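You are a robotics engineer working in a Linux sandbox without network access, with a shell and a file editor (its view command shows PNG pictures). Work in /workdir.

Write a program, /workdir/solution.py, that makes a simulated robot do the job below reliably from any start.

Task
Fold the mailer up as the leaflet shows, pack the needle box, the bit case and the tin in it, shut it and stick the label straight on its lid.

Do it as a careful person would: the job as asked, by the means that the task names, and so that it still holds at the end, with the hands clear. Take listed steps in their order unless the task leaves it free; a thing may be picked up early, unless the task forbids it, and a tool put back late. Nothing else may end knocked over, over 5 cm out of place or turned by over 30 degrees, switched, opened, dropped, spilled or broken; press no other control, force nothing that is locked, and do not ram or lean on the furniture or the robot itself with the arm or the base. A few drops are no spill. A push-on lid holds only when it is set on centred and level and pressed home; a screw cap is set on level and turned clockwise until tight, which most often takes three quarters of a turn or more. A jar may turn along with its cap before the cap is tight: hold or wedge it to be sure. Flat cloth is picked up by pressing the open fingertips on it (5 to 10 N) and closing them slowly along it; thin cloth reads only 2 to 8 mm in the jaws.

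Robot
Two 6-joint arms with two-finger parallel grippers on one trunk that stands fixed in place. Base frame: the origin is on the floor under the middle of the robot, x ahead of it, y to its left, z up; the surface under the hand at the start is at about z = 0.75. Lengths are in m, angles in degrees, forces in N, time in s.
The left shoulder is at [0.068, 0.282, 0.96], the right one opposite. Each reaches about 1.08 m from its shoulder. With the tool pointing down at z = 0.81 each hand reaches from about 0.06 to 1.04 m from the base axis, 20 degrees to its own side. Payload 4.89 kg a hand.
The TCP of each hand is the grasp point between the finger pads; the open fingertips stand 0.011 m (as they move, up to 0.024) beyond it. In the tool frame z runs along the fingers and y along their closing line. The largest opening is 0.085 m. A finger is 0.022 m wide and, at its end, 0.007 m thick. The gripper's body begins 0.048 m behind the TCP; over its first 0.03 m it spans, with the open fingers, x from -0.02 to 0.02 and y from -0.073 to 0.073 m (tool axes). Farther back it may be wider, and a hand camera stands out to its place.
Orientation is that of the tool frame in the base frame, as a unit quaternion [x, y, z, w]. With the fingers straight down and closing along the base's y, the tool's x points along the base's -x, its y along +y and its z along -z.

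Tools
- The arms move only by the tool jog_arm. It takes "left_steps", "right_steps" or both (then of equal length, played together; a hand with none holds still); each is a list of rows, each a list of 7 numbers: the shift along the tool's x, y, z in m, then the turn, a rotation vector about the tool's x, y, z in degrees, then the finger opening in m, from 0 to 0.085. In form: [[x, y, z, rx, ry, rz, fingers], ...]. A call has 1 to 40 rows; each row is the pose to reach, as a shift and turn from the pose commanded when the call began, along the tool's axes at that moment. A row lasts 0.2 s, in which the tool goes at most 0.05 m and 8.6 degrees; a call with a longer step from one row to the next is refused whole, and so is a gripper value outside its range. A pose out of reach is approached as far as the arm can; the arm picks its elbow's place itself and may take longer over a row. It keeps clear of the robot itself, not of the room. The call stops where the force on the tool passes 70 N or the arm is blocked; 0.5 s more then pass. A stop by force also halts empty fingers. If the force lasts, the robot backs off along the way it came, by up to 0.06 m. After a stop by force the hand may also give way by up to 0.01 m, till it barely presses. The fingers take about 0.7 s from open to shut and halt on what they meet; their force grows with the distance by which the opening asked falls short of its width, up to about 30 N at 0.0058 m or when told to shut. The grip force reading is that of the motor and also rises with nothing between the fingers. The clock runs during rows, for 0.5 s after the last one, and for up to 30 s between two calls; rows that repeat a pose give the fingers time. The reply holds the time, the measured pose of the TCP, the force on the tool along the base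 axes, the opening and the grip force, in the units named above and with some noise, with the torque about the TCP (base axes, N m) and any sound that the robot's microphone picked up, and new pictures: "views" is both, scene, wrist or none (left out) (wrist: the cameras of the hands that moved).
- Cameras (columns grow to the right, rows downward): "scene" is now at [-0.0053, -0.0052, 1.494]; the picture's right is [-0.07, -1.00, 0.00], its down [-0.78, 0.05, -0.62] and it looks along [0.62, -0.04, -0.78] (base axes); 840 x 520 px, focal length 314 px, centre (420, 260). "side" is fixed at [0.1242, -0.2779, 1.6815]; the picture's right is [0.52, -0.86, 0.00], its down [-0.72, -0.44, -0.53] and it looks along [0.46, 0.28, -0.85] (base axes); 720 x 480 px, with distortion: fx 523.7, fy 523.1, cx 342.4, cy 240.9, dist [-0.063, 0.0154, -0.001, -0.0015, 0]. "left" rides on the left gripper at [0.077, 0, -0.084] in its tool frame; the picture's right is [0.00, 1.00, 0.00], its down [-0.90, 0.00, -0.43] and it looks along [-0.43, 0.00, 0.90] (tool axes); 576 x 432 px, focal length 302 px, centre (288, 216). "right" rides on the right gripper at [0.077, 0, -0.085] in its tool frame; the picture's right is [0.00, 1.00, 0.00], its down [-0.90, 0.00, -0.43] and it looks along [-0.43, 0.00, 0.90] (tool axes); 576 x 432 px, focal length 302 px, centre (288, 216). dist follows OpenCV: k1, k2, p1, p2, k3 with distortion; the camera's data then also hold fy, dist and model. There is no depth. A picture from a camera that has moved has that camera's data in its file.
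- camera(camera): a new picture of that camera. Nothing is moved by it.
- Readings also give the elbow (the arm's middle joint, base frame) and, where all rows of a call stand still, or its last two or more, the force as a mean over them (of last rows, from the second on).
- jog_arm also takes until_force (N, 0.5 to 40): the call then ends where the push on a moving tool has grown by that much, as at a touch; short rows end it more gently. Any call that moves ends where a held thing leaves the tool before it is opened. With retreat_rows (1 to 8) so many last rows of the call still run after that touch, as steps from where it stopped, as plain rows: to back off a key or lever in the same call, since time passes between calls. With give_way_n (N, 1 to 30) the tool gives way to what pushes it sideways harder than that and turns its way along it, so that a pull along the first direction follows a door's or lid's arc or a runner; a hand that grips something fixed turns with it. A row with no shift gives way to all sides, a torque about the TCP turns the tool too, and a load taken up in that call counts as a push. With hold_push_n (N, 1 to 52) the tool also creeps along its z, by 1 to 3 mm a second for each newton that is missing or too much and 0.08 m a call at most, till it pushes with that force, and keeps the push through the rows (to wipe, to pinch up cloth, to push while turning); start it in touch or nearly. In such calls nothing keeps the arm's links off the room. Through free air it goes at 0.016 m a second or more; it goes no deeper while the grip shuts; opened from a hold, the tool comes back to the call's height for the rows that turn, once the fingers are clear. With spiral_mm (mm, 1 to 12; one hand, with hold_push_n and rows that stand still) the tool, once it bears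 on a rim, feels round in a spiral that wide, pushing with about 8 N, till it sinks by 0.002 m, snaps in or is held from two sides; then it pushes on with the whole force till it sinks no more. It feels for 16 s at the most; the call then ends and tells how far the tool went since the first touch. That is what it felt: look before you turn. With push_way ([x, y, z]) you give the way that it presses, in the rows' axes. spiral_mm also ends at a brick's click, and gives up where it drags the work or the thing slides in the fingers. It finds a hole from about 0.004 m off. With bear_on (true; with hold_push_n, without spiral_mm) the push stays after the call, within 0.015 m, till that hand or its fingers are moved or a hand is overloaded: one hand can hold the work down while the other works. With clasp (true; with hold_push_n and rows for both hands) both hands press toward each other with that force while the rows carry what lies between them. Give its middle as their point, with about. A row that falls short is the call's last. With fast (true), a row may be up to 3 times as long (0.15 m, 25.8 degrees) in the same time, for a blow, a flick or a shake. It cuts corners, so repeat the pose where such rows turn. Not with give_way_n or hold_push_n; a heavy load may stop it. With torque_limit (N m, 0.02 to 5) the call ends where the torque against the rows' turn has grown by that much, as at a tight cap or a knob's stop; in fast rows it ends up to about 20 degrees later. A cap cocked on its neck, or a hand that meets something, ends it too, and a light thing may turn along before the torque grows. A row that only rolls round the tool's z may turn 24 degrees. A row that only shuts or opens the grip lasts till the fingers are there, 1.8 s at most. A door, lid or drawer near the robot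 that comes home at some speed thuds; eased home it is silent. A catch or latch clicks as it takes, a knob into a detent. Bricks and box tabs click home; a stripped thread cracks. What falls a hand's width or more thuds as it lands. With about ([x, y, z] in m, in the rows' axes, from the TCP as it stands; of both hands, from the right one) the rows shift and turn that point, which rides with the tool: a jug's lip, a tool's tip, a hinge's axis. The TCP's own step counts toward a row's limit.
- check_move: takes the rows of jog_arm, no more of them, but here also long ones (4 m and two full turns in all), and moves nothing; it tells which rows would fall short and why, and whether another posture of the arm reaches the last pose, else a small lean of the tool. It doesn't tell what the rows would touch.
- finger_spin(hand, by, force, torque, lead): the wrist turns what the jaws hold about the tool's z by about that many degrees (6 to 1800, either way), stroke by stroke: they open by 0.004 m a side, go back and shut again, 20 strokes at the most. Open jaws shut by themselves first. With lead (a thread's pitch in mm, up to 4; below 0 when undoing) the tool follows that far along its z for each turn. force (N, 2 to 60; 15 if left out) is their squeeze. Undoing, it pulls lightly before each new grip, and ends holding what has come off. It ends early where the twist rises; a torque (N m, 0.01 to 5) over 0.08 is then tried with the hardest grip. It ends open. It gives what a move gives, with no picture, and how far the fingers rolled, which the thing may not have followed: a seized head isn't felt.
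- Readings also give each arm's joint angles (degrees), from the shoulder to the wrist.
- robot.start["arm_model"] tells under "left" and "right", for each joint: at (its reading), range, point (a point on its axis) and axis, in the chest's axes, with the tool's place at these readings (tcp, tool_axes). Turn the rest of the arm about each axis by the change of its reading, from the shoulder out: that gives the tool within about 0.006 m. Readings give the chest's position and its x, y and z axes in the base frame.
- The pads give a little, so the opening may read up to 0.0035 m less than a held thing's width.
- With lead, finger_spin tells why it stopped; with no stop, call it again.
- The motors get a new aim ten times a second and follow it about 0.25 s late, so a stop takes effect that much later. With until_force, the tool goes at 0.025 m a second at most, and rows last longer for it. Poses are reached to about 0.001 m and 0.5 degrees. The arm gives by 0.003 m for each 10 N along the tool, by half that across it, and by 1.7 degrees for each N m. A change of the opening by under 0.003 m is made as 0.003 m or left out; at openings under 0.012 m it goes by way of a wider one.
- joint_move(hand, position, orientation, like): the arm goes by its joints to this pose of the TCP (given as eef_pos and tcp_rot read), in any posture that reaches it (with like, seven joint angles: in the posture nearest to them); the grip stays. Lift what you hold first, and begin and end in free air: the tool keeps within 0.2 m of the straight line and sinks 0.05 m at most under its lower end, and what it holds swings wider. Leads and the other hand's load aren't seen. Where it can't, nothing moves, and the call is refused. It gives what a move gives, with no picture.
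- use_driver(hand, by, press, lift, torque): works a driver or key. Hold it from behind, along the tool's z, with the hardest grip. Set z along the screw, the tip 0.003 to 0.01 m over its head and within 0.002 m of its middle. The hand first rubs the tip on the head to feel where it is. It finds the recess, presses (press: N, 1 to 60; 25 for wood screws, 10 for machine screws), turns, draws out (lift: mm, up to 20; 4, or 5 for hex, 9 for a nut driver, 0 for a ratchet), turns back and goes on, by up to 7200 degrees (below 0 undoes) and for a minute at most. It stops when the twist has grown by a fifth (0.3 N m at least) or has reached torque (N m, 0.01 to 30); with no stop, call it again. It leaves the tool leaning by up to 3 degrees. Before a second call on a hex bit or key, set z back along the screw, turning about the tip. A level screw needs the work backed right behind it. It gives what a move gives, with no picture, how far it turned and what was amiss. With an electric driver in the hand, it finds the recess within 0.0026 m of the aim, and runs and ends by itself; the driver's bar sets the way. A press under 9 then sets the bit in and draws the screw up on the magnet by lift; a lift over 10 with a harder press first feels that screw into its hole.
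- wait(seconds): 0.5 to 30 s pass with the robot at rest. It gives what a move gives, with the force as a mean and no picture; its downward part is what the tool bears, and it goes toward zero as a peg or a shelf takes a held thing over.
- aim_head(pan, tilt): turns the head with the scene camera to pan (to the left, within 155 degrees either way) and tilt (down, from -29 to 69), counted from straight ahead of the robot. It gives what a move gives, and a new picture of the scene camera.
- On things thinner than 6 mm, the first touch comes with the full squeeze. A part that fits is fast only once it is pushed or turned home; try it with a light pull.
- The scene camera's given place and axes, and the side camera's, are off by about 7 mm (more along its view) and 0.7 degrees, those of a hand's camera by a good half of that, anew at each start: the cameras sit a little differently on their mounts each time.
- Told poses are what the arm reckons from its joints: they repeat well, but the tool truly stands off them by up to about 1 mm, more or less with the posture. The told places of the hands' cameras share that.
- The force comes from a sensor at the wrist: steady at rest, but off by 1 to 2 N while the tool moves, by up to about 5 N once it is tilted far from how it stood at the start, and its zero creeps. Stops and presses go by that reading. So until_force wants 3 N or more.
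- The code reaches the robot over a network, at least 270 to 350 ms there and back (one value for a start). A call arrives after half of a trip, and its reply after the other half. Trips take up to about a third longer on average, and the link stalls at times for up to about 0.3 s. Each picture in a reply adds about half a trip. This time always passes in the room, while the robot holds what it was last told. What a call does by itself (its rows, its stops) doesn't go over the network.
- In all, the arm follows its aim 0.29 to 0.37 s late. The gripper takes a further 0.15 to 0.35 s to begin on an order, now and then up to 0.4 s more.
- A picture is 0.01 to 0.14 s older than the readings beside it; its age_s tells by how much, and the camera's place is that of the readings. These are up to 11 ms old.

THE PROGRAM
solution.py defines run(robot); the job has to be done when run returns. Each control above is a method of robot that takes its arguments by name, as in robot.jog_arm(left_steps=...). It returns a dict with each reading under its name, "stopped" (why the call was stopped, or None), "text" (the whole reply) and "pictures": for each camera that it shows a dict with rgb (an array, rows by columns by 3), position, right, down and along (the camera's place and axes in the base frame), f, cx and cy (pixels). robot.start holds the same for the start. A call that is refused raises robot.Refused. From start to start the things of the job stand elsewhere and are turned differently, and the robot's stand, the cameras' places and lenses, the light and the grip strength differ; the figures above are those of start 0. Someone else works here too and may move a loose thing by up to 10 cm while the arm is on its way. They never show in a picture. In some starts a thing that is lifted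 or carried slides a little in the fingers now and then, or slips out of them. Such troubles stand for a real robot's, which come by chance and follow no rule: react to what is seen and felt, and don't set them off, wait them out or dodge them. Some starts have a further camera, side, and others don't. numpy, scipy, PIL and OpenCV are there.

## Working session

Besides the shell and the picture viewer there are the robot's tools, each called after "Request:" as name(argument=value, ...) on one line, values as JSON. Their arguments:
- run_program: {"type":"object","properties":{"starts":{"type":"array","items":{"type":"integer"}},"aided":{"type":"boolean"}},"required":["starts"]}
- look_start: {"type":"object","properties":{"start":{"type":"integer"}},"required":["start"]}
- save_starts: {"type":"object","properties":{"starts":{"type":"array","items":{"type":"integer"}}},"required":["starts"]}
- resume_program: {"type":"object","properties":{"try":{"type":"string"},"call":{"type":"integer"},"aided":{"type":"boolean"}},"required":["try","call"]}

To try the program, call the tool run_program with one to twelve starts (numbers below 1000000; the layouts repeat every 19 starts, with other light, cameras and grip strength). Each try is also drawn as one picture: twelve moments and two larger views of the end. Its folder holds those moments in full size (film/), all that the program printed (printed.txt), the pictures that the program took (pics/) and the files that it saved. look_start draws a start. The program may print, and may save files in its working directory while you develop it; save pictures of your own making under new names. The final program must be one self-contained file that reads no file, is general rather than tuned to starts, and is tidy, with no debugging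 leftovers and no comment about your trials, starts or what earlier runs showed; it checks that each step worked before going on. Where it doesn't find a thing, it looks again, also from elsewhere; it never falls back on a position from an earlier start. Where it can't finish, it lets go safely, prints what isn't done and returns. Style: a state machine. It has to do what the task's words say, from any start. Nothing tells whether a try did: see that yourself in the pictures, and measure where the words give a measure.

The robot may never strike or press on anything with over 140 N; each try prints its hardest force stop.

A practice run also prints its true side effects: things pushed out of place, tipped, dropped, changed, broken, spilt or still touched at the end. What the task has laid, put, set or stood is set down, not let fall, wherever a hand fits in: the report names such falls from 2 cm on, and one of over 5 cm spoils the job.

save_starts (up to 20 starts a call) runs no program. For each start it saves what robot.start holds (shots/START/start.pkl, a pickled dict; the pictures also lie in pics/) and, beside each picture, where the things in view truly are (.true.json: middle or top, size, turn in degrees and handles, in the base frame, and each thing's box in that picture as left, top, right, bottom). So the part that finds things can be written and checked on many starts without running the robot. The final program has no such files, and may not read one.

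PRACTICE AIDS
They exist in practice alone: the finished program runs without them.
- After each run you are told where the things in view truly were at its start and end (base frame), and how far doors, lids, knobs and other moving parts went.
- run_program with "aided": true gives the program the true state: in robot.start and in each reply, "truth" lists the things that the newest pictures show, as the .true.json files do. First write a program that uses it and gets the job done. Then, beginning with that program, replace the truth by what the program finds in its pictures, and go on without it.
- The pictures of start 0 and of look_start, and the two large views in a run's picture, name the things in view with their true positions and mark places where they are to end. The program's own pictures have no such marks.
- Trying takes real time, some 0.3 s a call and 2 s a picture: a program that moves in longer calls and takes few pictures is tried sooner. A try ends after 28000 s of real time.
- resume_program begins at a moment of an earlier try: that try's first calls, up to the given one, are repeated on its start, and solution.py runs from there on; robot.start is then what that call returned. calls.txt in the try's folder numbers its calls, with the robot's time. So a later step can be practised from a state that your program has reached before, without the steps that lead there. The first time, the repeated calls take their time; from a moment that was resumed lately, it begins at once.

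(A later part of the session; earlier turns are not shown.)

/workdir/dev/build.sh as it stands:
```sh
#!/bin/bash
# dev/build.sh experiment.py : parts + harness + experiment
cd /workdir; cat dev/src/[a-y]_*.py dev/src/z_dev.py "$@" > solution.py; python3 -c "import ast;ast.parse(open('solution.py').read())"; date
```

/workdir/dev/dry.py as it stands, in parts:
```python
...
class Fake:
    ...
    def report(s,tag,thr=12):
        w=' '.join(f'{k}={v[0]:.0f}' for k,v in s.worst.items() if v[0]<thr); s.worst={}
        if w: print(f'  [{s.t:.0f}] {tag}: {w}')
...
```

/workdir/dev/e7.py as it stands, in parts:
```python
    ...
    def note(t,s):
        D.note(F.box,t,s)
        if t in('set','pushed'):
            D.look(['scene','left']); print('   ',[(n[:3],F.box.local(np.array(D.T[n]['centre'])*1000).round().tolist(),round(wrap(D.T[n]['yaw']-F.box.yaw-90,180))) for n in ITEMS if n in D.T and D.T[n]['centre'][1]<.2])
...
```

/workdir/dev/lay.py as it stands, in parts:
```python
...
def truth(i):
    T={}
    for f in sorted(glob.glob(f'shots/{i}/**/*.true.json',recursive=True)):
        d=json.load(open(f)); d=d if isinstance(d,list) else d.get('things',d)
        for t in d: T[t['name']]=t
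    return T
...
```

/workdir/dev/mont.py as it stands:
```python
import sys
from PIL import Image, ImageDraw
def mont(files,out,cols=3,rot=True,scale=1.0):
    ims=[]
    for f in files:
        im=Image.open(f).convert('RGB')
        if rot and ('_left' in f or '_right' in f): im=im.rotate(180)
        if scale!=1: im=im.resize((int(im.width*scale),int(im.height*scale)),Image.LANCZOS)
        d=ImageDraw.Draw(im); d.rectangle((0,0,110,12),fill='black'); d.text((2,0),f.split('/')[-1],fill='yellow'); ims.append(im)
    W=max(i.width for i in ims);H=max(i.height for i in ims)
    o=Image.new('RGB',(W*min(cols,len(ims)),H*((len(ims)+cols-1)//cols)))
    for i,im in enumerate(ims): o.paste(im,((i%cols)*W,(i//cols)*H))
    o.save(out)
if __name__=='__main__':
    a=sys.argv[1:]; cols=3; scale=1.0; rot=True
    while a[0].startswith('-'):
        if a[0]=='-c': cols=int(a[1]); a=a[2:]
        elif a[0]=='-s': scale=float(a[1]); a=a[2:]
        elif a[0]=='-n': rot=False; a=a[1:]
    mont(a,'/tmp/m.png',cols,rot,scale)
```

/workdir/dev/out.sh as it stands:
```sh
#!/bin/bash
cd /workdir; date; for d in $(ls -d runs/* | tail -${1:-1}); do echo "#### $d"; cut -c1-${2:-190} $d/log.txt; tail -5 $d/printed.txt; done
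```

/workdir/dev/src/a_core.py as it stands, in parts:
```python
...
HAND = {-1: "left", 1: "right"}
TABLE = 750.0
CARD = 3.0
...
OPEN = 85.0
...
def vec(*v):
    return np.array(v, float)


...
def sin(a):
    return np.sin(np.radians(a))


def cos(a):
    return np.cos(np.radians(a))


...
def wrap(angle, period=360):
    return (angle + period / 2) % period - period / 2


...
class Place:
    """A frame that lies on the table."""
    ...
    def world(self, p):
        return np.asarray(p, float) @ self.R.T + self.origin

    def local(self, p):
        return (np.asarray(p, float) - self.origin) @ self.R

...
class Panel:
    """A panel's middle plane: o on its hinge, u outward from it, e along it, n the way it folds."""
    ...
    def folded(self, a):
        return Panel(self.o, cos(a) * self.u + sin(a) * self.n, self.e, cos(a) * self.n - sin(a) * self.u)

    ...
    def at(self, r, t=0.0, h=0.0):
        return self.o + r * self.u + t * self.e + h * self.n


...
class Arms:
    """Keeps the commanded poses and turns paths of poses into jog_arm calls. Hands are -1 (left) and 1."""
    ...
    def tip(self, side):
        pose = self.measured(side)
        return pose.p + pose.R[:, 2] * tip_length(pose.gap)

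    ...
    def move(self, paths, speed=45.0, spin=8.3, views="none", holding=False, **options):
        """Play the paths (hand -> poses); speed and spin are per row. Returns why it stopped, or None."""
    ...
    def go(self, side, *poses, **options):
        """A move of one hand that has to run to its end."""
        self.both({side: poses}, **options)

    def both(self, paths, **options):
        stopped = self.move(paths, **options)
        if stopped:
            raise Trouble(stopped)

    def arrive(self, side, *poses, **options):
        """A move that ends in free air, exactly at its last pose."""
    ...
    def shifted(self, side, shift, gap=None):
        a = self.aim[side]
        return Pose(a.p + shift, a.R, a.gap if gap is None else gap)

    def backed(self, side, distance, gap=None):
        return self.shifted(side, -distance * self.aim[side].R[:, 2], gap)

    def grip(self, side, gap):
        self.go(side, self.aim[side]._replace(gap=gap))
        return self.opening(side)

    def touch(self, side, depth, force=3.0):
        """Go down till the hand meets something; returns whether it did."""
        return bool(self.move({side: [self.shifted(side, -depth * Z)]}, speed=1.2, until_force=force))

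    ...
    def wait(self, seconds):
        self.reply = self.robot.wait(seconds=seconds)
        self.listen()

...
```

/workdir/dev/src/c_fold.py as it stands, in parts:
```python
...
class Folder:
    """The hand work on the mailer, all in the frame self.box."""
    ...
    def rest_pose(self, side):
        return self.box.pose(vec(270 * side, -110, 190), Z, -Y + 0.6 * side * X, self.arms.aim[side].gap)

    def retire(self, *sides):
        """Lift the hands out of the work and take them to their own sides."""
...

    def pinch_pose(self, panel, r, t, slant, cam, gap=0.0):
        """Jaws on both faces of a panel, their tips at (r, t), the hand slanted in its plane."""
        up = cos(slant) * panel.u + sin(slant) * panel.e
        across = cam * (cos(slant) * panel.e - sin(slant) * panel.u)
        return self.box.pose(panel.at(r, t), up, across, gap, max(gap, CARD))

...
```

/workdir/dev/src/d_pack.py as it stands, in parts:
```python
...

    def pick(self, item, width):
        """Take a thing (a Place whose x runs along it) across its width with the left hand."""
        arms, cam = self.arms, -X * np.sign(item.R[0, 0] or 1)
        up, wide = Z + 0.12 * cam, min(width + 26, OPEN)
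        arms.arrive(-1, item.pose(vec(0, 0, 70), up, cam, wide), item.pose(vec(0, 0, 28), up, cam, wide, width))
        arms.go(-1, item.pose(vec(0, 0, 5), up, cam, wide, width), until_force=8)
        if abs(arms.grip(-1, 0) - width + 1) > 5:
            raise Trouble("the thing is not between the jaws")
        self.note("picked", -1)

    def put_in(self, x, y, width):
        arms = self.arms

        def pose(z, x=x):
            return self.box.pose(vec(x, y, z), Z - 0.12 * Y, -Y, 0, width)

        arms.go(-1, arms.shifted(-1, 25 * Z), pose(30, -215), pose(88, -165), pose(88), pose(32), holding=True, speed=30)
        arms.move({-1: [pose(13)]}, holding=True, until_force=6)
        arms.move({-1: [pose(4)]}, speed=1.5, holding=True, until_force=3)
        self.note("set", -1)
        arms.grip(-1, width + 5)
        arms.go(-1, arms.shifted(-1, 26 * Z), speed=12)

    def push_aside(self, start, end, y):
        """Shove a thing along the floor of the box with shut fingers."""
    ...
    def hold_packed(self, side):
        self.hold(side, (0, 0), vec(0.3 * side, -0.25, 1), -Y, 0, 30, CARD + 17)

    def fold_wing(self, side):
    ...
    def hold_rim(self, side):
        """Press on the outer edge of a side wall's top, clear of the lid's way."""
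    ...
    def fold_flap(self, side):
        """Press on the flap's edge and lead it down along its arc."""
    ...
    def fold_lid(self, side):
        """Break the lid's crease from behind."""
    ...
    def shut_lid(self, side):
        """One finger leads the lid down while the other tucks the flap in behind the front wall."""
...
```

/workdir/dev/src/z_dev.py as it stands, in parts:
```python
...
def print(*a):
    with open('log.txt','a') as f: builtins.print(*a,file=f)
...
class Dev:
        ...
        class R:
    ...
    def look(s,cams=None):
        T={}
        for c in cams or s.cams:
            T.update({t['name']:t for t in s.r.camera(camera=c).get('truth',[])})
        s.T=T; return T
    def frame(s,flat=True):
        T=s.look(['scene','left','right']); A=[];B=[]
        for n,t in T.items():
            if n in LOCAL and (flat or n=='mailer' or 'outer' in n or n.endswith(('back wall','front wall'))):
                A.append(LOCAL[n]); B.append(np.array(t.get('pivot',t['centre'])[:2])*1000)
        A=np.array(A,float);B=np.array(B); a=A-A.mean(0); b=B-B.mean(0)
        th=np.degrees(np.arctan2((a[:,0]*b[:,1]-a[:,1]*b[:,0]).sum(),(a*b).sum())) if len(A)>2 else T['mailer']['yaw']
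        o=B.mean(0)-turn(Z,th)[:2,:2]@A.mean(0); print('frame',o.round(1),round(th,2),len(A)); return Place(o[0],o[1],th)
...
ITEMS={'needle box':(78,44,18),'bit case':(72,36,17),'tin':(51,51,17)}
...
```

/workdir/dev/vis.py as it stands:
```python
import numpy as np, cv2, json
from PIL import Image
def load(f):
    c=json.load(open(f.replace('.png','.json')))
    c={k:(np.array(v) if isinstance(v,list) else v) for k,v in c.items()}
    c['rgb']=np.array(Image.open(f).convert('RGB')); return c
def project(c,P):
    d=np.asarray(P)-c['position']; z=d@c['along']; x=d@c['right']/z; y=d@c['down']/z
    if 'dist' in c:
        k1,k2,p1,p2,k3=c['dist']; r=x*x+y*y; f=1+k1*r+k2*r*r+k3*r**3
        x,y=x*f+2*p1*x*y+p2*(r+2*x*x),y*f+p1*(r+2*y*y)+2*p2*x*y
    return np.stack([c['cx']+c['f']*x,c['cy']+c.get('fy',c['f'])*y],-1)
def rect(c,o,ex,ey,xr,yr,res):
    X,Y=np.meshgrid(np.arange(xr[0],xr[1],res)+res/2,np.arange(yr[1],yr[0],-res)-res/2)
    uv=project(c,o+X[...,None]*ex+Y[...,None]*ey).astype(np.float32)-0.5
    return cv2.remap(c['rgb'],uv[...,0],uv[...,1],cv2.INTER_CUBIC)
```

```bash
cd /workdir && cat > dev/e8.py <<'E'
def run(robot):
    A=Arms(robot); F=Folder(A); D=Dev(robot,A); F.note=lambda t,s:D.note(F.box,t,s)
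    F.box=Place(633.3,-37.7,-93.7)
    for s in HAND: A.aim[s]=A.aim[s]._replace(gap=0.0)
    try:
        F.hold_rim(1); F.fold_flap(-1); F.fold_lid(-1); F.shut_lid(-1); F.retire(-1,1); F.note('retired',1); A.wait(20); F.note('end',1)
    except (Trouble,AssertionError) as e: print('TROUBLE',e)
E
dev/build.sh dev/e8.py
```

```text
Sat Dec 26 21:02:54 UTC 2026
```

Request:
resume_program(try="024_start15", call=412, aided=true)

```text
start 15: the program ran to its end; ended at 792 s after 47 calls; force stops 0; side effects: none; picture: runs/025_start15/film.png
truly, at the start (base frame, m): mailer middle [0.632, -0.062, 0.752], turned -87.0 degrees; needle box middle [0.61, 0.32, 0.759], turned -118.0 degrees; mailer inside top [0.636, -0.061, 0.753], turned -87.0 degrees; bit case middle [0.772, 0.245, 0.758], turned 95.0 degrees; tin middle [0.741, 0.143, 0.758], turned 146.0 degrees; label middle [0.805, -0.351, 0.826], turned -92.0 degrees; mailer right inner wall middle [0.645, -0.268, 0.752], turned to -0.0 degrees (shut 90.0, open 0.0); mailer right wall top middle [0.643, -0.231, 0.752], turned to -0.0 degrees (shut 90.0, open 0.0); mailer right outer wall middle [0.641, -0.194, 0.752], turned to 0.0 degrees (shut 90.0, open 0.0); mailer right front ear middle [0.553, -0.185, 0.752], turned to 0.0 degrees (shut 90.0, open 0.0); mailer right back ear middle [0.726, -0.175, 0.752], turned to -0.0 degrees (shut 90.0, open 0.0); mailer left inner wall middle [0.62, 0.145, 0.752], turned to -0.0 degrees (shut 90.0, open 0.0); mailer front wall middle [0.545, -0.067, 0.752], turned to -0.0 degrees (shut 90.0, open 0.0); mailer left wall top middle [0.622, 0.108, 0.752], turned to -0.0 degrees (shut 90.0, open 0.0); mailer right lid wing middle [0.813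, -0.163, 0.751], turned to 0.0 degrees (shut 90.0, open 0.0); mailer back wall middle [0.72, -0.056, 0.752], turned to 0.0 degrees (shut 90.0, open 0.0)
truly, at the end (base frame, m): mailer middle [0.635, -0.037, 0.751], turned -93.0 degrees; mailer inside top [0.639, -0.038, 0.753], turned -93.0 degrees; label middle [0.805, -0.351, 0.826], turned -92.0 degrees; mailer left wall top middle [0.64, 0.058, 0.82], turned to 84.9 degrees (shut 90.0, open 0.0); mailer right wall top middle [0.63, -0.133, 0.82], turned to 88.6 degrees (shut 90.0, open 0.0); mailer left front ear middle [0.609, 0.059, 0.784], turned to 89.5 degrees (shut 90.0, open 0.0); mailer left lid wing middle [0.636, 0.048, 0.805], turned to 93.9 degrees (shut 90.0, open 0.0); mailer left outer wall middle [0.64, 0.061, 0.786], turned to 89.6 degrees (shut 90.0, open 0.0); mailer right lid wing middle [0.627, -0.122, 0.805], turned to 95.5 degrees (shut 90.0, open 0.0); mailer left inner wall middle [0.64, 0.054, 0.787], turned to 94.4 degrees (shut 90.0, open 0.0); mailer right outer wall middle [0.629, -0.136, 0.786], turned to 89.6 degrees (shut 90.0, open 0.0); mailer right inner wall middle [0.63, -0.129, 0.786], turned to 90.8 degrees (shut 90.0, open 0.0); mailer tuck flap middle [0.584, -0.035, 0.809], turned to 99.5 degrees (shut 90.0, open 0.0); mailer lid middle [0.636, -0.038, 0.83], turned to 78.1 degrees (shut 90.0, open 0.0); mailer front wall middle [0.58, -0.035, 0.785], turned to 89.3 degrees (shut 90.0, open 0.0); mailer back wall middle [0.688, -0.04, 0.786], turned to 90.8 degrees (shut 90.0, open 0.0)
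truly, parts that move: mailer right inner wall turns from 90 (shut) to 0 (open) degrees: -0 at the start, -0 to 90.8 on the way, 90.8 at the end; mailer right wall top turns from 90 (shut) to 0 (open) degrees: -0 at the start, -0 to 88.9 on the way, 88.6 at the end; mailer right outer wall turns from 90 (shut) to 0 (open) degrees: 0 at the start, 0 to 90.3 on the way, 89.6 at the end; mailer right front ear turns from 90 (shut) to 0 (open) degrees: 0 at the start, 0 to 89.5 on the way, 89.5 at the end; mailer right back ear turns from 90 (shut) to 0 (open) degrees: -0 at the start, -0 to -0 on the way, -0 at the end; mailer left inner wall turns from 90 (shut) to 0 (open) degrees: -0 at the start, -0 to 94.4 on the way, 94.4 at the end; mailer front wall turns from 90 (shut) to 0 (open) degrees: -0 at the start, -0 to 89.6 on the way, 89.3 at the end; mailer left wall top turns from 90 (shut) to 0 (open) degrees: -0 at the start, -0 to 86 on the way, 84.9 at the end
```

```bash
cd /workdir && dev/out.sh 1
```

```text
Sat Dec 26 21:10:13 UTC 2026
#### runs/025_start15
[692] rim held r[104,1,66] F[0,-4,29] g58 RWT=89 ROW=90 RIW=91 RLW=96 L=-1 BW=89 FW=90 LLW=94 LWT=86
[700] flap 15 l[-1,41,235] F[-1,1,6] g0 L=2
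[703] flap 35 l[-1,23,234] F[-3,-2,19] g0 TF=3 L=7
[707] flap 70 l[0,-2,199] F[-1,-2,4] g0 TF=71 L=-2 BW=88
[710] flap 108 l[0,-7,157] F[0,-2,2] g0 TF=110 L=-0
[713] flap done l[0,-7,232] F[-1,0,-1] g0 TF=57 BW=89
[720] lid 25 l[-1,25,153] F[-1,3,0] g0 L=23 BW=91
[723] lid 62 l[0,-20,117] F[-1,2,2] g0 L=59 LIW=94
[726] lid let go l[-1,17,195] F[-1,0,0] g0 L=30
[730] straddled l[0,-22,137] F[0,0,3] g48 TF=61 L=40
[736] flap in l[-1,-18,120] F[-3,-4,4] g30 TF=110 L=48 BW=89
[739] lid 58 l[-1,-27,104] F[-3,-4,3] g30 L=60 LFE=90
[742] lid 68 l[-1,-34,90] F[0,-2,2] g34 M[0, 2]y1t0 TF=104 L=69
[746] lid 86 l[0,-54,83] F[-1,3,13] g63 M[0, 2]y1t0 TF=100 L=78
[749] lid home l[0,-50,82] F[0,0,4] g61 M[0, 2]y1t0 LLW=95
[761] waited l[0,-50,82] F[0,0,5] g61 M[0, 2]y1t0
[764] lid free l[0,-50,140] F[-1,0,0] g60 M[-1, 2]y1t0 BW=91
[771] retired r[271,-110,190] F[0,0,-1] g56 M[-1, 2]y1t0 LLW=94 LOW=90
[792] end r[271,-110,190] F[0,0,0] g56 M[-1, 2]y1t0
```

```bash
cd /workdir
ls runs/002_start4/pics/*.png | tr '\n' ' '; python3 - <<'E'
import sys; sys.path.insert(0,'dev')
from lay import truth
import numpy as np
for i in range(19):
    T=truth(i)
    l=T.get('label'); f=T.get('label feeder'); m=T['mailer']
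    if l and f:
        a=np.radians(f['yaw']); R=np.array([[np.cos(a),-np.sin(a)],[np.sin(a),np.cos(a)]])
        print(i,l['centre'],l['yaw'],l['size'],'feeder',f['centre'],f['yaw'],f['size'],((np.array(l['centre'][:2])-f['centre'][:2])@R*1000).round())
    else: print(i,l,f)
print(truth(15)['label'])
print([n for n in truth(15)])
E
```

```text
runs/002_start4/pics/000_left.png runs/002_start4/pics/000_right.png runs/002_start4/pics/000_scene.png runs/002_start4/pics/000_side.png runs/002_start4/pics/002_right.png runs/002_start4/pics/003_right.png runs/002_start4/pics/005_right.png runs/002_start4/pics/006_right.png runs/002_start4/pics/007_right.png runs/002_start4/pics/009_right.png runs/002_start4/pics/010_right.png runs/002_start4/pics/011_right.png runs/002_start4/pics/013_right.png runs/002_start4/pics/014_right.png runs/002_start4/pics/016_right.png runs/002_start4/pics/017_right.png runs/002_start4/pics/020_right.png runs/002_start4/pics/021_right.png runs/002_start4/pics/022_right.png runs/002_start4/pics/025_right.png runs/002_start4/pics/027_scene.png 0 [0.501, -0.419, 0.826] -123.0 [0.09, 0.044, 0.0] feeder [0.552, -0.453, 0.787] -123.0 [0.12, 0.118, 0.075] [ -1. -61.]
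1 {'name': 'label', 'centre': [0.529, -0.23, 0.826], 'size': [0.09, 0.044, 0.0], 'yaw': -115.0, 'tilt': 0, 'foot_top_z': [0.825, 0.826], 'box': [440, 363, 487, 420]} None
2 {'name': 'label', 'centre': [0.767, -0.277, 0.826], 'size': [0.09, 0.044, 0.0], 'yaw': -59.0, 'tilt': 0, 'foot_top_z': [0.825, 0.826], 'box': [295, 368, 348, 432]} None
3 {'name': 'label', 'centre': [0.716, -0.269, 0.826], 'size': [0.09, 0.044, 0.0], 'yaw': -68.0, 'tilt': 0, 'foot_top_z': [0.825, 0.826], 'box': [357, 366, 415, 425]} None
4 [0.564, -0.394, 0.826] -69.0 [0.09, 0.044, 0.0] feeder [0.621, -0.372, 0.787] -69.0 [0.12, 0.118, 0.075] [  0. -61.]
5 [0.511, -0.314, 0.826] -120.0 [0.09, 0.044, 0.0] feeder [0.564, -0.344, 0.787] -120.0 [0.12, 0.118, 0.075] [  1. -61.]
6 [0.731, -0.329, 0.826] -80.0 [0.09, 0.044, 0.0] feeder [0.791, -0.318, 0.787] -80.0 [0.12, 0.118, 0.075] [  0. -61.]
7 {'name': 'label', 'centre': [0.697, -0.46, 0.826], 'size': [0.09, 0.044, 0.0], 'yaw': -84.0, 'tilt': 0, 'foot_top_z': [0.825, 0.826], 'box': [452, 336, 530, 404]} None
8 [0.732, -0.363, 0.826] -118.0 [0.09, 0.044, 0.0] feeder [0.786, -0.392, 0.787] -118.0 [0.12, 0.118, 0.075] [ -0. -61.]
9 [0.559, -0.369, 0.826] -59.0 [0.09, 0.044, 0.0] feeder [0.612, -0.338, 0.787] -59.0 [0.12, 0.118, 0.075] [ -1. -61.]
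10 [0.552, -0.329, 0.826] -100.0 [0.09, 0.044, 0.0] feeder [0.613, -0.34, 0.787] -100.0 [0.12, 0.118, 0.075] [ -0. -62.]
11 {'name': 'label', 'centre': [0.509, -0.379, 0.826], 'size': [0.09, 0.044, 0.0], 'yaw': -123.0, 'tilt': 0, 'foot_top_z': [0.825, 0.826], 'box': [134, 303, 189, 326]} None
12 {'name': 'label', 'centre': [0.633, -0.272, 0.826], 'size': [0.09, 0.044, 0.0], 'yaw': -91.0, 'tilt': 0, 'foot_top_z': [0.825, 0.826], 'box': [154, 166, 196, 198]} None
13 [0.438, -0.462, 0.826] -98.0 [0.09, 0.044, 0.0] feeder [0.498, -0.47, 0.787] -98.0 [0.12, 0.118, 0.075] [  0. -61.]
14 [0.672, -0.418, 0.826] -75.0 [0.09, 0.044, 0.0] feeder [0.73, -0.402, 0.787] -75.0 [0.12, 0.118, 0.075] [  0. -60.]
15 {'name': 'label', 'centre': [0.805, -0.351, 0.826], 'size': [0.09, 0.044, 0.0], 'yaw': -92.0, 'tilt': 0, 'foot_top_z': [0.825, 0.826], 'box': [308, 153, 332, 172]} None
16 [0.654, -0.323, 0.826] -89.0 [0.09, 0.044, 0.0] feeder [0.715, -0.322, 0.787] -89.0 [0.12, 0.118, 0.075] [ -0. -61.]
17 [0.594, -0.172, 0.826] -122.0 [0.09, 0.044, 0.0] feeder [0.646, -0.204, 0.787] -122.0 [0.12, 0.118, 0.075] [  0. -61.]
18 [0.501, -0.318, 0.826] -118.0 [0.09, 0.044, 0.0] feeder [0.555, -0.347, 0.787] -118.0 [0.12, 0.118, 0.075] [ -0. -61.]
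{'name': 'label', 'centre': [0.805, -0.351, 0.826], 'size': [0.09, 0.044, 0.0], 'yaw': -92.0, 'tilt': 0, 'foot_top_z': [0.825, 0.826], 'box': [308, 153, 332, 172]}
['mailer', 'needle box', 'mailer inside', 'bit case', 'tin', 'label', 'mailer right inner wall', 'mailer right wall top', 'mailer right outer wall', 'mailer right front ear', 'mailer right back ear', 'mailer left inner wall', 'mailer front wall', 'mailer left wall top', 'mailer right lid wing', 'mailer back wall']
```

```bash
cd /workdir && cd runs/002_start4/pics && python3 ../../../dev/mont.py -c 3 -s 0.8 002_right.png 005_right.png 009_right.png 013_right.png 016_right.png 020_right.png 021_right.png 022_right.png 025_right.png
```

```text
(no output)
```

View /tmp/m.png

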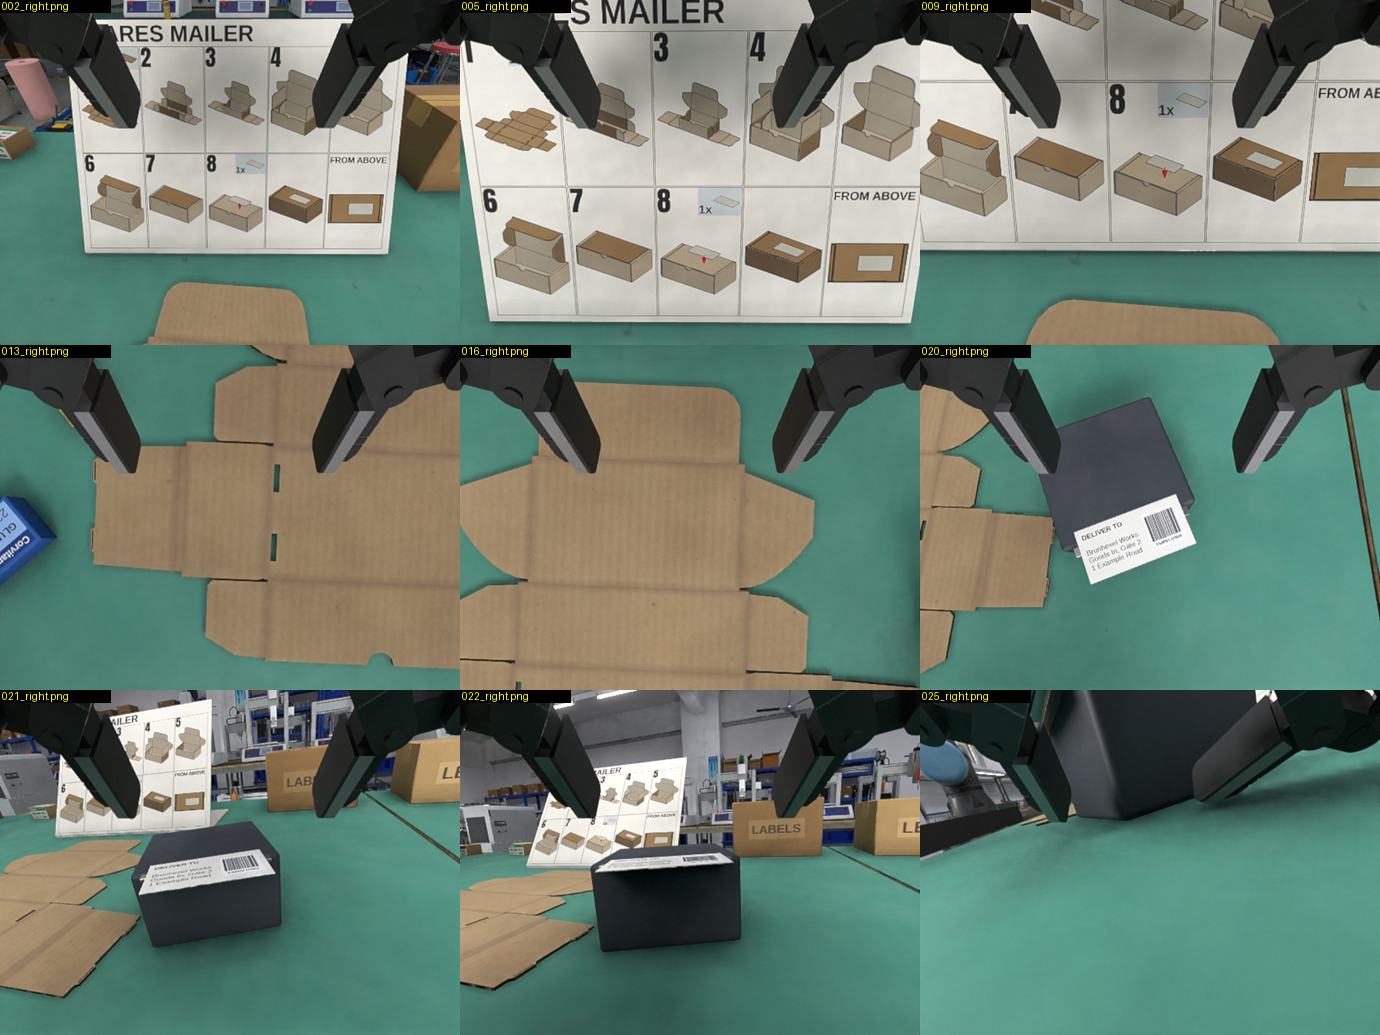

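```bash
cd /workdir && python3 - <<'E'
from PIL import Image
import numpy as np, cv2, glob
from scipy import ndimage
o=Image.new('RGB',(5*280,4*200))
for i in range(19):
    im=np.array(Image.open(f'shots/{i}/pics/000_scene.png').convert('RGB'))
    hsv=cv2.cvtColor(im,cv2.COLOR_RGB2HSV); m=(hsv[...,1]<60)&(hsv[...,2]>140); m[:,:250]=0; m[:,620:]=0; m[300:]=0
    m=ndimage.binary_closing(m,iterations=2); l,n=ndimage.label(m); k=np.argmax(ndimage.sum(m,l,range(1,n+1)))+1
    ys,xs=np.nonzero(l==k); j=np.argmax(xs+ys*2); x,y=xs[j],ys[j]
    o.paste(Image.fromarray(im).crop((x-46,y-36,x+10,y+4)).resize((280,200),Image.BICUBIC),((i%5)*280,(i//5)*200))
o.save('/tmp/m.png')
E
```

```text
(no output)
```

View /tmp/m.png

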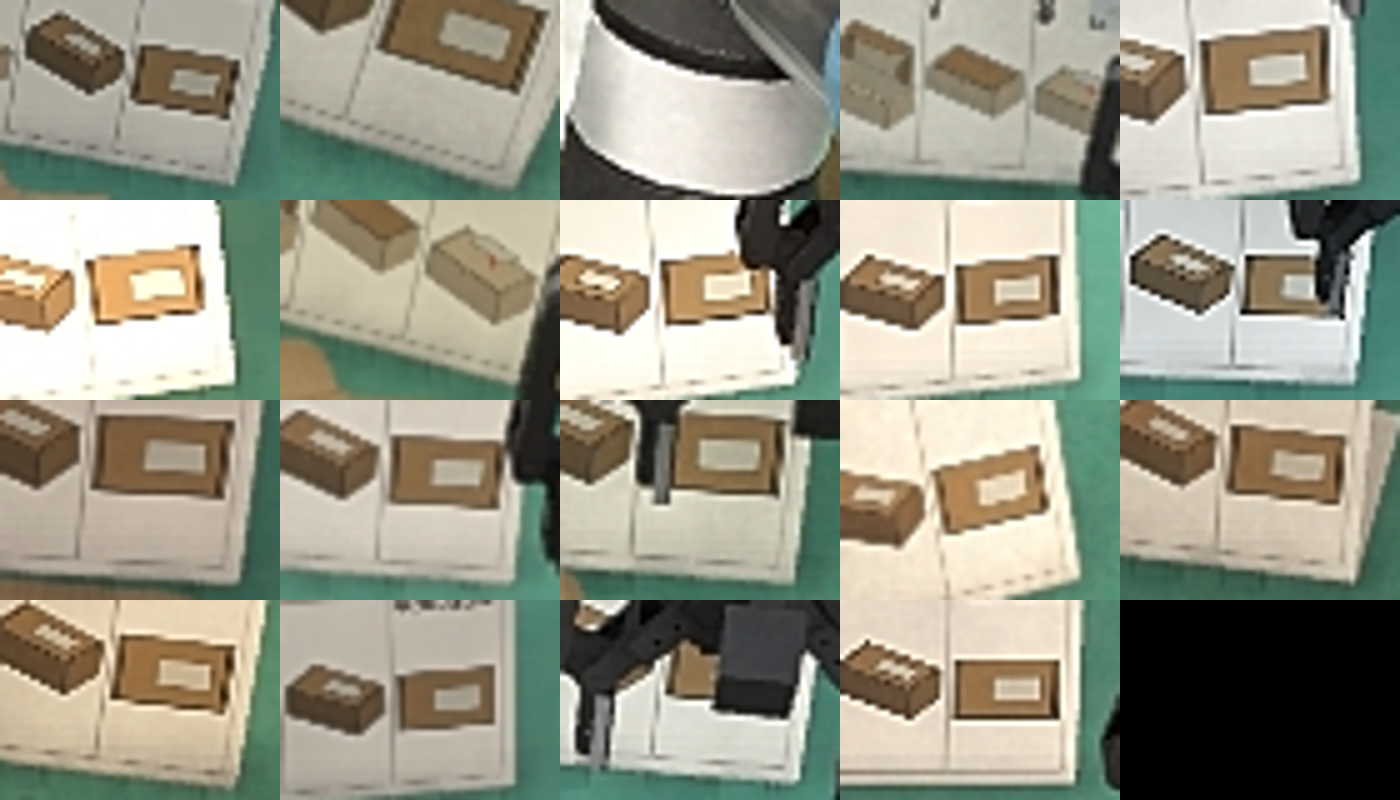

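```bash
cd /workdir && python3 - <<'E'
import sys; sys.path.insert(0,'dev')
from vis import *
from PIL import Image
a=Image.open('runs/002_start4/pics/005_right.png').rotate(180).crop((450,290,570,370)).resize((720,480),Image.BICUBIC)
c=load('runs/002_start4/pics/020_right.png')
t=np.radians(-69); ex=np.array([np.cos(t),np.sin(t),0]); ey=np.array([-np.sin(t),np.cos(t),0])
b=Image.fromarray(rect(c,np.array([.564,-.394,.826]),ex,ey,(-.075,.075),(-.04,.06),.15/720))
d=Image.open('runs/002_start4/pics/022_right.png').rotate(180).crop((150,170,390,330)).resize((720,480),Image.BICUBIC)
e=Image.open('runs/002_start4/pics/021_right.png').rotate(180).crop((140,160,380,320)).resize((720,480),Image.BICUBIC)
o=Image.new('RGB',(1440,960)); o.paste(a,(0,0)); o.paste(b,(720,0)); o.paste(d,(0,480)); o.paste(e,(720,480)); o.save('/tmp/m.png')
E
```

```text
(no output)
```

View /tmp/m.png

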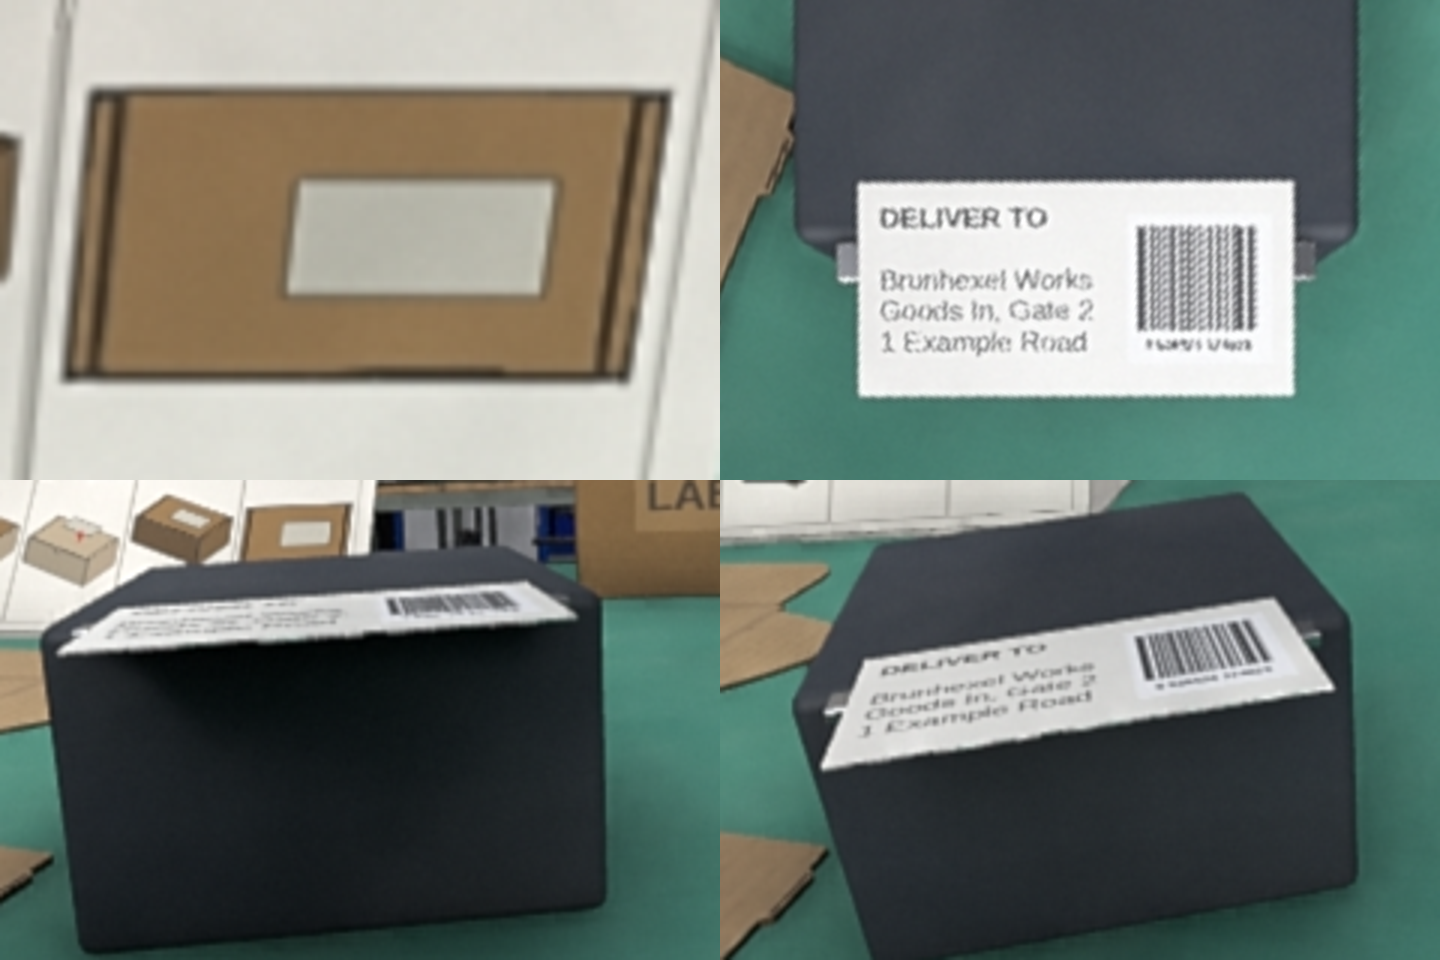

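```bash
cd /workdir
python3 - <<'E'
s=open('dev/src/c_fold.py').read()
s=s.replace('''    def pinch_pose(self, panel, r, t, slant, cam, gap=0.0):''','''    def pinch_pose(self, panel, r, t, slant, cam, gap=0.0, place=None):''')
s=s.replace('''        return self.box.pose(panel.at(r, t), up, across, gap, max(gap, CARD))''','''        return (place or self.box).pose(panel.at(r, t), up, across, gap, max(gap, CARD))''')
open('dev/src/c_fold.py','w').write(s)
s=open('dev/src/d_pack.py').read()
s=s.replace('''    def pick(self, item, width):
        """Take a thing (a Place whose x runs along it) across its width with the left hand."""
        arms, cam = self.arms, -X * np.sign(item.R[0, 0] or 1)
        up, wide = Z + 0.12 * cam, min(width + 26, OPEN)
        arms.arrive(-1, item.pose(vec(0, 0, 70), up, cam, wide), item.pose(vec(0, 0, 28), up, cam, wide, width))
        arms.go(-1, item.pose(vec(0, 0, 5), up, cam, wide, width), until_force=8)''','''    def pick(self, item, width, off=0.0):
        """Take a thing (a Place whose x runs along it) across its width with the left hand, off its middle by off."""
        arms, cam = self.arms, -X * np.sign(item.R[0, 0] or 1)
        up, wide = Z + 0.12 * cam, min(width + 26, OPEN)
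        arms.arrive(-1, item.pose(off * cam + 70 * Z, up, cam, wide), item.pose(off * cam + 28 * Z, up, cam, wide, width))
        arms.go(-1, item.pose(off * cam + 6 * Z, up, cam, wide, width), until_force=8)''')
s=s.replace("arms.move({-1: [pose(13)]}, holding=True, until_force=6)\n        arms.move({-1: [pose(4)]}","arms.move({-1: [pose(14)]}, holding=True, until_force=6)\n        arms.move({-1: [pose(5)]}")
open('dev/src/d_pack.py','w').write(s)
open('dev/src/e_label.py','w').write('''
    # labelling

    def label_pose(self, label, gap=0.0, rise=0.0, back=0.0, aside=0.0):
        """Jaws on the overhanging corner at the right end of a label; that end is bent up between them."""
        end = Panel(vec(27, 0, rise), X, Y, Z).folded(45)
        pose = self.pinch_pose(Panel(end.at(0, 0, aside), end.u, end.e, end.n), 5, -14, -25, -1, gap, label)
        return pose._replace(p=pose.p - back * pose.R[:, 2])

    def take_label(self, label):
        arms = self.arms
        arms.arrive(1, self.label_pose(label, 32, 50, 50), self.label_pose(label, 32, 0, 40, -10))
        self.note("before label", 1)
        arms.go(1, self.label_pose(label, 32, 0, 2, -10), until_force=6)
        self.note("round label", 1)
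        arms.go(1, *[self.label_pose(label, 14, 0, 2, -6)] * 3, *[self.label_pose(label, 14, 0, 1, -2)] * 2)
        arms.grip(1, 0)
        self.note("label pinched", 1)
        arms.go(1, self.label_pose(label, 0, 14), speed=3)
        self.note("label peeling", 1)
        arms.go(1, self.label_pose(label, 0, 70), speed=6)
        self.note("label lifted", 1)

    def lay_label(self):
        arms, spot = self.arms, Place(*self.box.world(vec(20, 0, 0))[:2], self.box.yaw, TABLE + 70.6)

        def presser(x, z):
            return spot.pose(vec(x, 0, z), vec(-0.25, 0, 1), -X, 18)

        arms.arrive(1, self.label_pose(spot, 0, 70), speed=20, spin=4)
        self.note("label over lid", 1)
        arms.go(1, self.label_pose(spot, 0, 30), speed=5)
        self.note("label low", 1)
        arms.go(1, self.label_pose(spot, 0, 8), speed=3)
        self.note("label laid", 1)
        for x in (-32, -10):
            arms.arrive(-1, presser(x, 40), presser(x, 14))
            arms.touch(-1, 20, 6)
            self.note(f"pressed {x}", -1)
        arms.go(1, *[self.label_pose(spot, 14, 8, 0, 7)] * 4)
        self.note("label let go", 1)
        for shift in (8, 8, 14):
            arms.go(1, arms.shifted(1, shift * spot.R[:, 0]), speed=2)
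            self.note("drawn off", 1)
        arms.go(1, arms.backed(1, 60))
        self.retire(1)
        for x in (8, 24, 40):
            arms.go(-1, arms.shifted(-1, 14 * Z))
            arms.arrive(-1, presser(x, 14))
            arms.touch(-1, 20, 6)
            self.note(f"pressed {x}", -1)
        arms.go(-1, arms.shifted(-1, 30 * Z), speed=8)
''')
open('dev/d3.py','w').write('''import sys,glob; sys.path.insert(0,'dev')
from dry import *
from lay import truth
exec(''.join(open(f).read() for f in sorted(glob.glob('dev/src/[a-e]_*.py'))))
for i in range(19):
    l=truth(i)['label']; L=Place(l['centre'][0]*1000,l['centre'][1]*1000,l['yaw'],826)
    print('##',i,l['centre'],l['yaw']); r=Fake(); A=Arms(r); F=Folder(A); F.box=B=Place(np.clip(L.origin[0],480,650),120,-90)
    O=r.obst; O['feeder']=(L.world((0,61,-38.5)),L.R,vec(60,59,37.5)); O['.box']=(B.world((0,0,35)),B.R,vec(100,55,35.5))
    F.note=lambda t,s:r.report(t,3)
    A.both({s:[F.rest_pose(s)] for s in HAND}); r.report('rest',-100); r.held=0
    F.take_label(L)
    if i<3: F.lay_label()
''')
E
python3 dev/d3.py
```

```text
## 0 [0.501, -0.419, 0.826] -123.0
  [6] before label: rlim=-2
  [7] round label: rlim=-2 rrate=1
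  [10] label pinched: rlim=-2
  [11] label peeling: rlim=-1
  [14] label lifted: rlim=-0
  [20] label over lid: rlim=2
## 1 [0.529, -0.23, 0.826] -115.0
  [6] before label: rlim=0
## 2 [0.767, -0.277, 0.826] -59.0
## 3 [0.716, -0.269, 0.826] -68.0
## 4 [0.564, -0.394, 0.826] -69.0
## 5 [0.511, -0.314, 0.826] -120.0
  [6] before label: rlim=-7
  [7] round label: rlim=-2
  [10] label pinched: rlim=-1
  [11] label peeling: rlim=-1
  [14] label lifted: rlim=-1
## 6 [0.731, -0.329, 0.826] -80.0
## 7 [0.697, -0.46, 0.826] -84.0
## 8 [0.732, -0.363, 0.826] -118.0
## 9 [0.559, -0.369, 0.826] -59.0
## 10 [0.552, -0.329, 0.826] -100.0
## 11 [0.509, -0.379, 0.826] -123.0
  [6] before label: rlim=-5
  [7] round label: rlim=-3 rrate=2
  [10] label pinched: rlim=-2
  [11] label peeling: rlim=-2
  [14] label lifted: rlim=-1
## 12 [0.633, -0.272, 0.826] -91.0
## 13 [0.438, -0.462, 0.826] -98.0
## 14 [0.672, -0.418, 0.826] -75.0
## 15 [0.805, -0.351, 0.826] -92.0
## 16 [0.654, -0.323, 0.826] -89.0
## 17 [0.594, -0.172, 0.826] -122.0
## 18 [0.501, -0.318, 0.826] -118.0
  [6] before label: rlim=-7
  [7] round label: rlim=-3
  [10] label pinched: rlim=-3
  [11] label peeling: rlim=-3
  [14] label lifted: rlim=-2
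```

```bash
cd /workdir && cat > dev/e7.py <<'E'
def run(robot):
    A=Arms(robot); F=Folder(A); D=Dev(robot,A)
    def note(t,s):
        if t.startswith(('wing 4','wing 10','wing 14','flap 1','flap 3','flap 7','picked')): return
        D.note(F.box,t,s)
        if t in('set','pushed'):
            D.look(['scene','left']); print('   ',[(n[:3],F.box.local(np.array(D.T[n]['centre'])*1000).round().tolist(),round(wrap(D.T[n]['yaw']-F.box.yaw-90,180))) for n in ITEMS if n in D.T and D.T[n]['centre'][1]<.2])
        if 'label' in t or 'pressed' in t or 'drawn' in t or t=='end':
            T=dict(D.T); T.update(D.look(['right','left'])); l=T.get('label')
            if l: print('   label',F.box.local(np.array(l['centre'])*1000).round().tolist(),round(l['yaw']-F.box.yaw),l['tilt'],l['size'],l['foot_top_z'])
    F.note=note; F.box=Place(632,-37.3,-93.7)
    try:
        for c,w,off,px,py,p in(((571,600),44,0,-22,4,(14,-19.5)),((792,601),51,0,19,16,(-20,14)),((683,601),36,20,1.5,-16,None)):
            F.pick(Place(*c,0),w,off); F.put_in(px,py,w)
            if p: F.push_aside(*p,py)
        A.go(-1,A.shifted(-1,60*Z)); F.box=D.frame(False); F.box=Place(*F.box.origin[:2],-93.7)
        F.hold_packed(-1); F.fold_wing(1); F.retire(-1,1); F.hold_packed(1); F.fold_wing(-1); F.retire(-1,1)
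        F.box=D.frame(False); F.box=Place(*F.box.origin[:2],-93.7)
        F.hold_rim(1); F.fold_flap(-1); F.fold_lid(-1); F.shut_lid(-1); F.retire(-1,1); A.wait(10); F.note('retired',1)
        F.box=D.frame(False)
        A.go(-1,F.box.pose((-170,-40,110),vec(-.2,0,1),-X,18))
        F.take_label(Place(805,-351,-92,826)); F.lay_label(); F.retire(-1,1); A.wait(20); F.note('end',1)
    except (Trouble,AssertionError) as e: print('TROUBLE',e)
E
dev/build.sh dev/e7.py
```

```text
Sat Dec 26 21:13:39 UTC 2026
```

Request:
resume_program(try="023_start15", call=317, aided=true)

```text
start 15: the program ran to its end; ended at 892 s after 215 calls; force stops 0; side effects: none; picture: runs/026_start15/film.png
truly, at the start (base frame, m): mailer middle [0.632, -0.062, 0.752], turned -87.0 degrees; needle box middle [0.61, 0.32, 0.759], turned -118.0 degrees; mailer inside top [0.636, -0.061, 0.753], turned -87.0 degrees; bit case middle [0.772, 0.245, 0.758], turned 95.0 degrees; tin middle [0.741, 0.143, 0.758], turned 146.0 degrees; label middle [0.805, -0.351, 0.826], turned -92.0 degrees; mailer right inner wall middle [0.645, -0.268, 0.752], turned to -0.0 degrees (shut 90.0, open 0.0); mailer right wall top middle [0.643, -0.231, 0.752], turned to -0.0 degrees (shut 90.0, open 0.0); mailer right outer wall middle [0.641, -0.194, 0.752], turned to 0.0 degrees (shut 90.0, open 0.0); mailer right front ear middle [0.553, -0.185, 0.752], turned to 0.0 degrees (shut 90.0, open 0.0); mailer right back ear middle [0.726, -0.175, 0.752], turned to -0.0 degrees (shut 90.0, open 0.0); mailer left inner wall middle [0.62, 0.145, 0.752], turned to -0.0 degrees (shut 90.0, open 0.0); mailer front wall middle [0.545, -0.067, 0.752], turned to -0.0 degrees (shut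 90.0, open 0.0); mailer left wall top middle [0.622, 0.108, 0.752], turned to -0.0 degrees (shut 90.0, open 0.0); mailer right lid wing middle [0.813, -0.163, 0.751], turned to 0.0 degrees (shut 90.0, open 0.0); mailer back wall middle [0.72, -0.056, 0.752], turned to 0.0 degrees (shut 90.0, open 0.0)
truly, at the end (base frame, m): mailer middle [0.635, -0.035, 0.751], turned -94.0 degrees; label middle [0.634, -0.057, 0.819], turned -95.0 degrees; mailer left wall top middle [0.642, 0.06, 0.82], turned to 84.9 degrees (shut 90.0, open 0.0); mailer right wall top middle [0.629, -0.13, 0.82], turned to 88.4 degrees (shut 90.0, open 0.0); mailer left outer wall middle [0.642, 0.063, 0.786], turned to 89.6 degrees (shut 90.0, open 0.0); mailer left inner wall middle [0.641, 0.056, 0.787], turned to 94.5 degrees (shut 90.0, open 0.0); mailer right outer wall middle [0.629, -0.133, 0.786], turned to 89.6 degrees (shut 90.0, open 0.0); mailer left lid wing middle [0.643, 0.05, 0.792], turned to 93.8 degrees (shut 90.0, open 0.0); mailer right inner wall middle [0.629, -0.126, 0.786], turned to 91.0 degrees (shut 90.0, open 0.0); mailer right lid wing middle [0.632, -0.12, 0.792], turned to 94.6 degrees (shut 90.0, open 0.0); mailer lid middle [0.636, -0.035, 0.817], turned to 91.5 degrees (shut 90.0, open 0.0); mailer front wall middle [0.581, -0.031, 0.785], turned to 89.4 degrees (shut 90.0, open 0.0); mailer tuck flap middle [0.584, -0.032, 0.784], turned to 88.1 degrees (shut 90.0, open 0.0); mailer back wall middle [0.689, -0.038, 0.786], turned to 90.9 degrees (shut 90.0, open 0.0); label feeder middle [0.866, -0.352, 0.787], turned -92.0 degrees
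truly, parts that move: mailer right inner wall turns from 90 (shut) to 0 (open) degrees: -0 at the start, -0 to 91 on the way, 91 at the end; mailer right wall top turns from 90 (shut) to 0 (open) degrees: -0 at the start, -0 to 88.9 on the way, 88.4 at the end; mailer right outer wall turns from 90 (shut) to 0 (open) degrees: 0 at the start, 0 to 90.3 on the way, 89.6 at the end; mailer right front ear turns from 90 (shut) to 0 (open) degrees: 0 at the start, 0 to 89.8 on the way, 89.6 at the end; mailer right back ear turns from 90 (shut) to 0 (open) degrees: -0 at the start, -0 to -0 on the way, -0 at the end; mailer left inner wall turns from 90 (shut) to 0 (open) degrees: -0 at the start, -0 to 94.5 on the way, 94.5 at the end; mailer front wall turns from 90 (shut) to 0 (open) degrees: -0 at the start, -0 to 89.6 on the way, 89.4 at the end; mailer left wall top turns from 90 (shut) to 0 (open) degrees: -0 at the start, -0 to 86 on the way, 84.9 at the end
```

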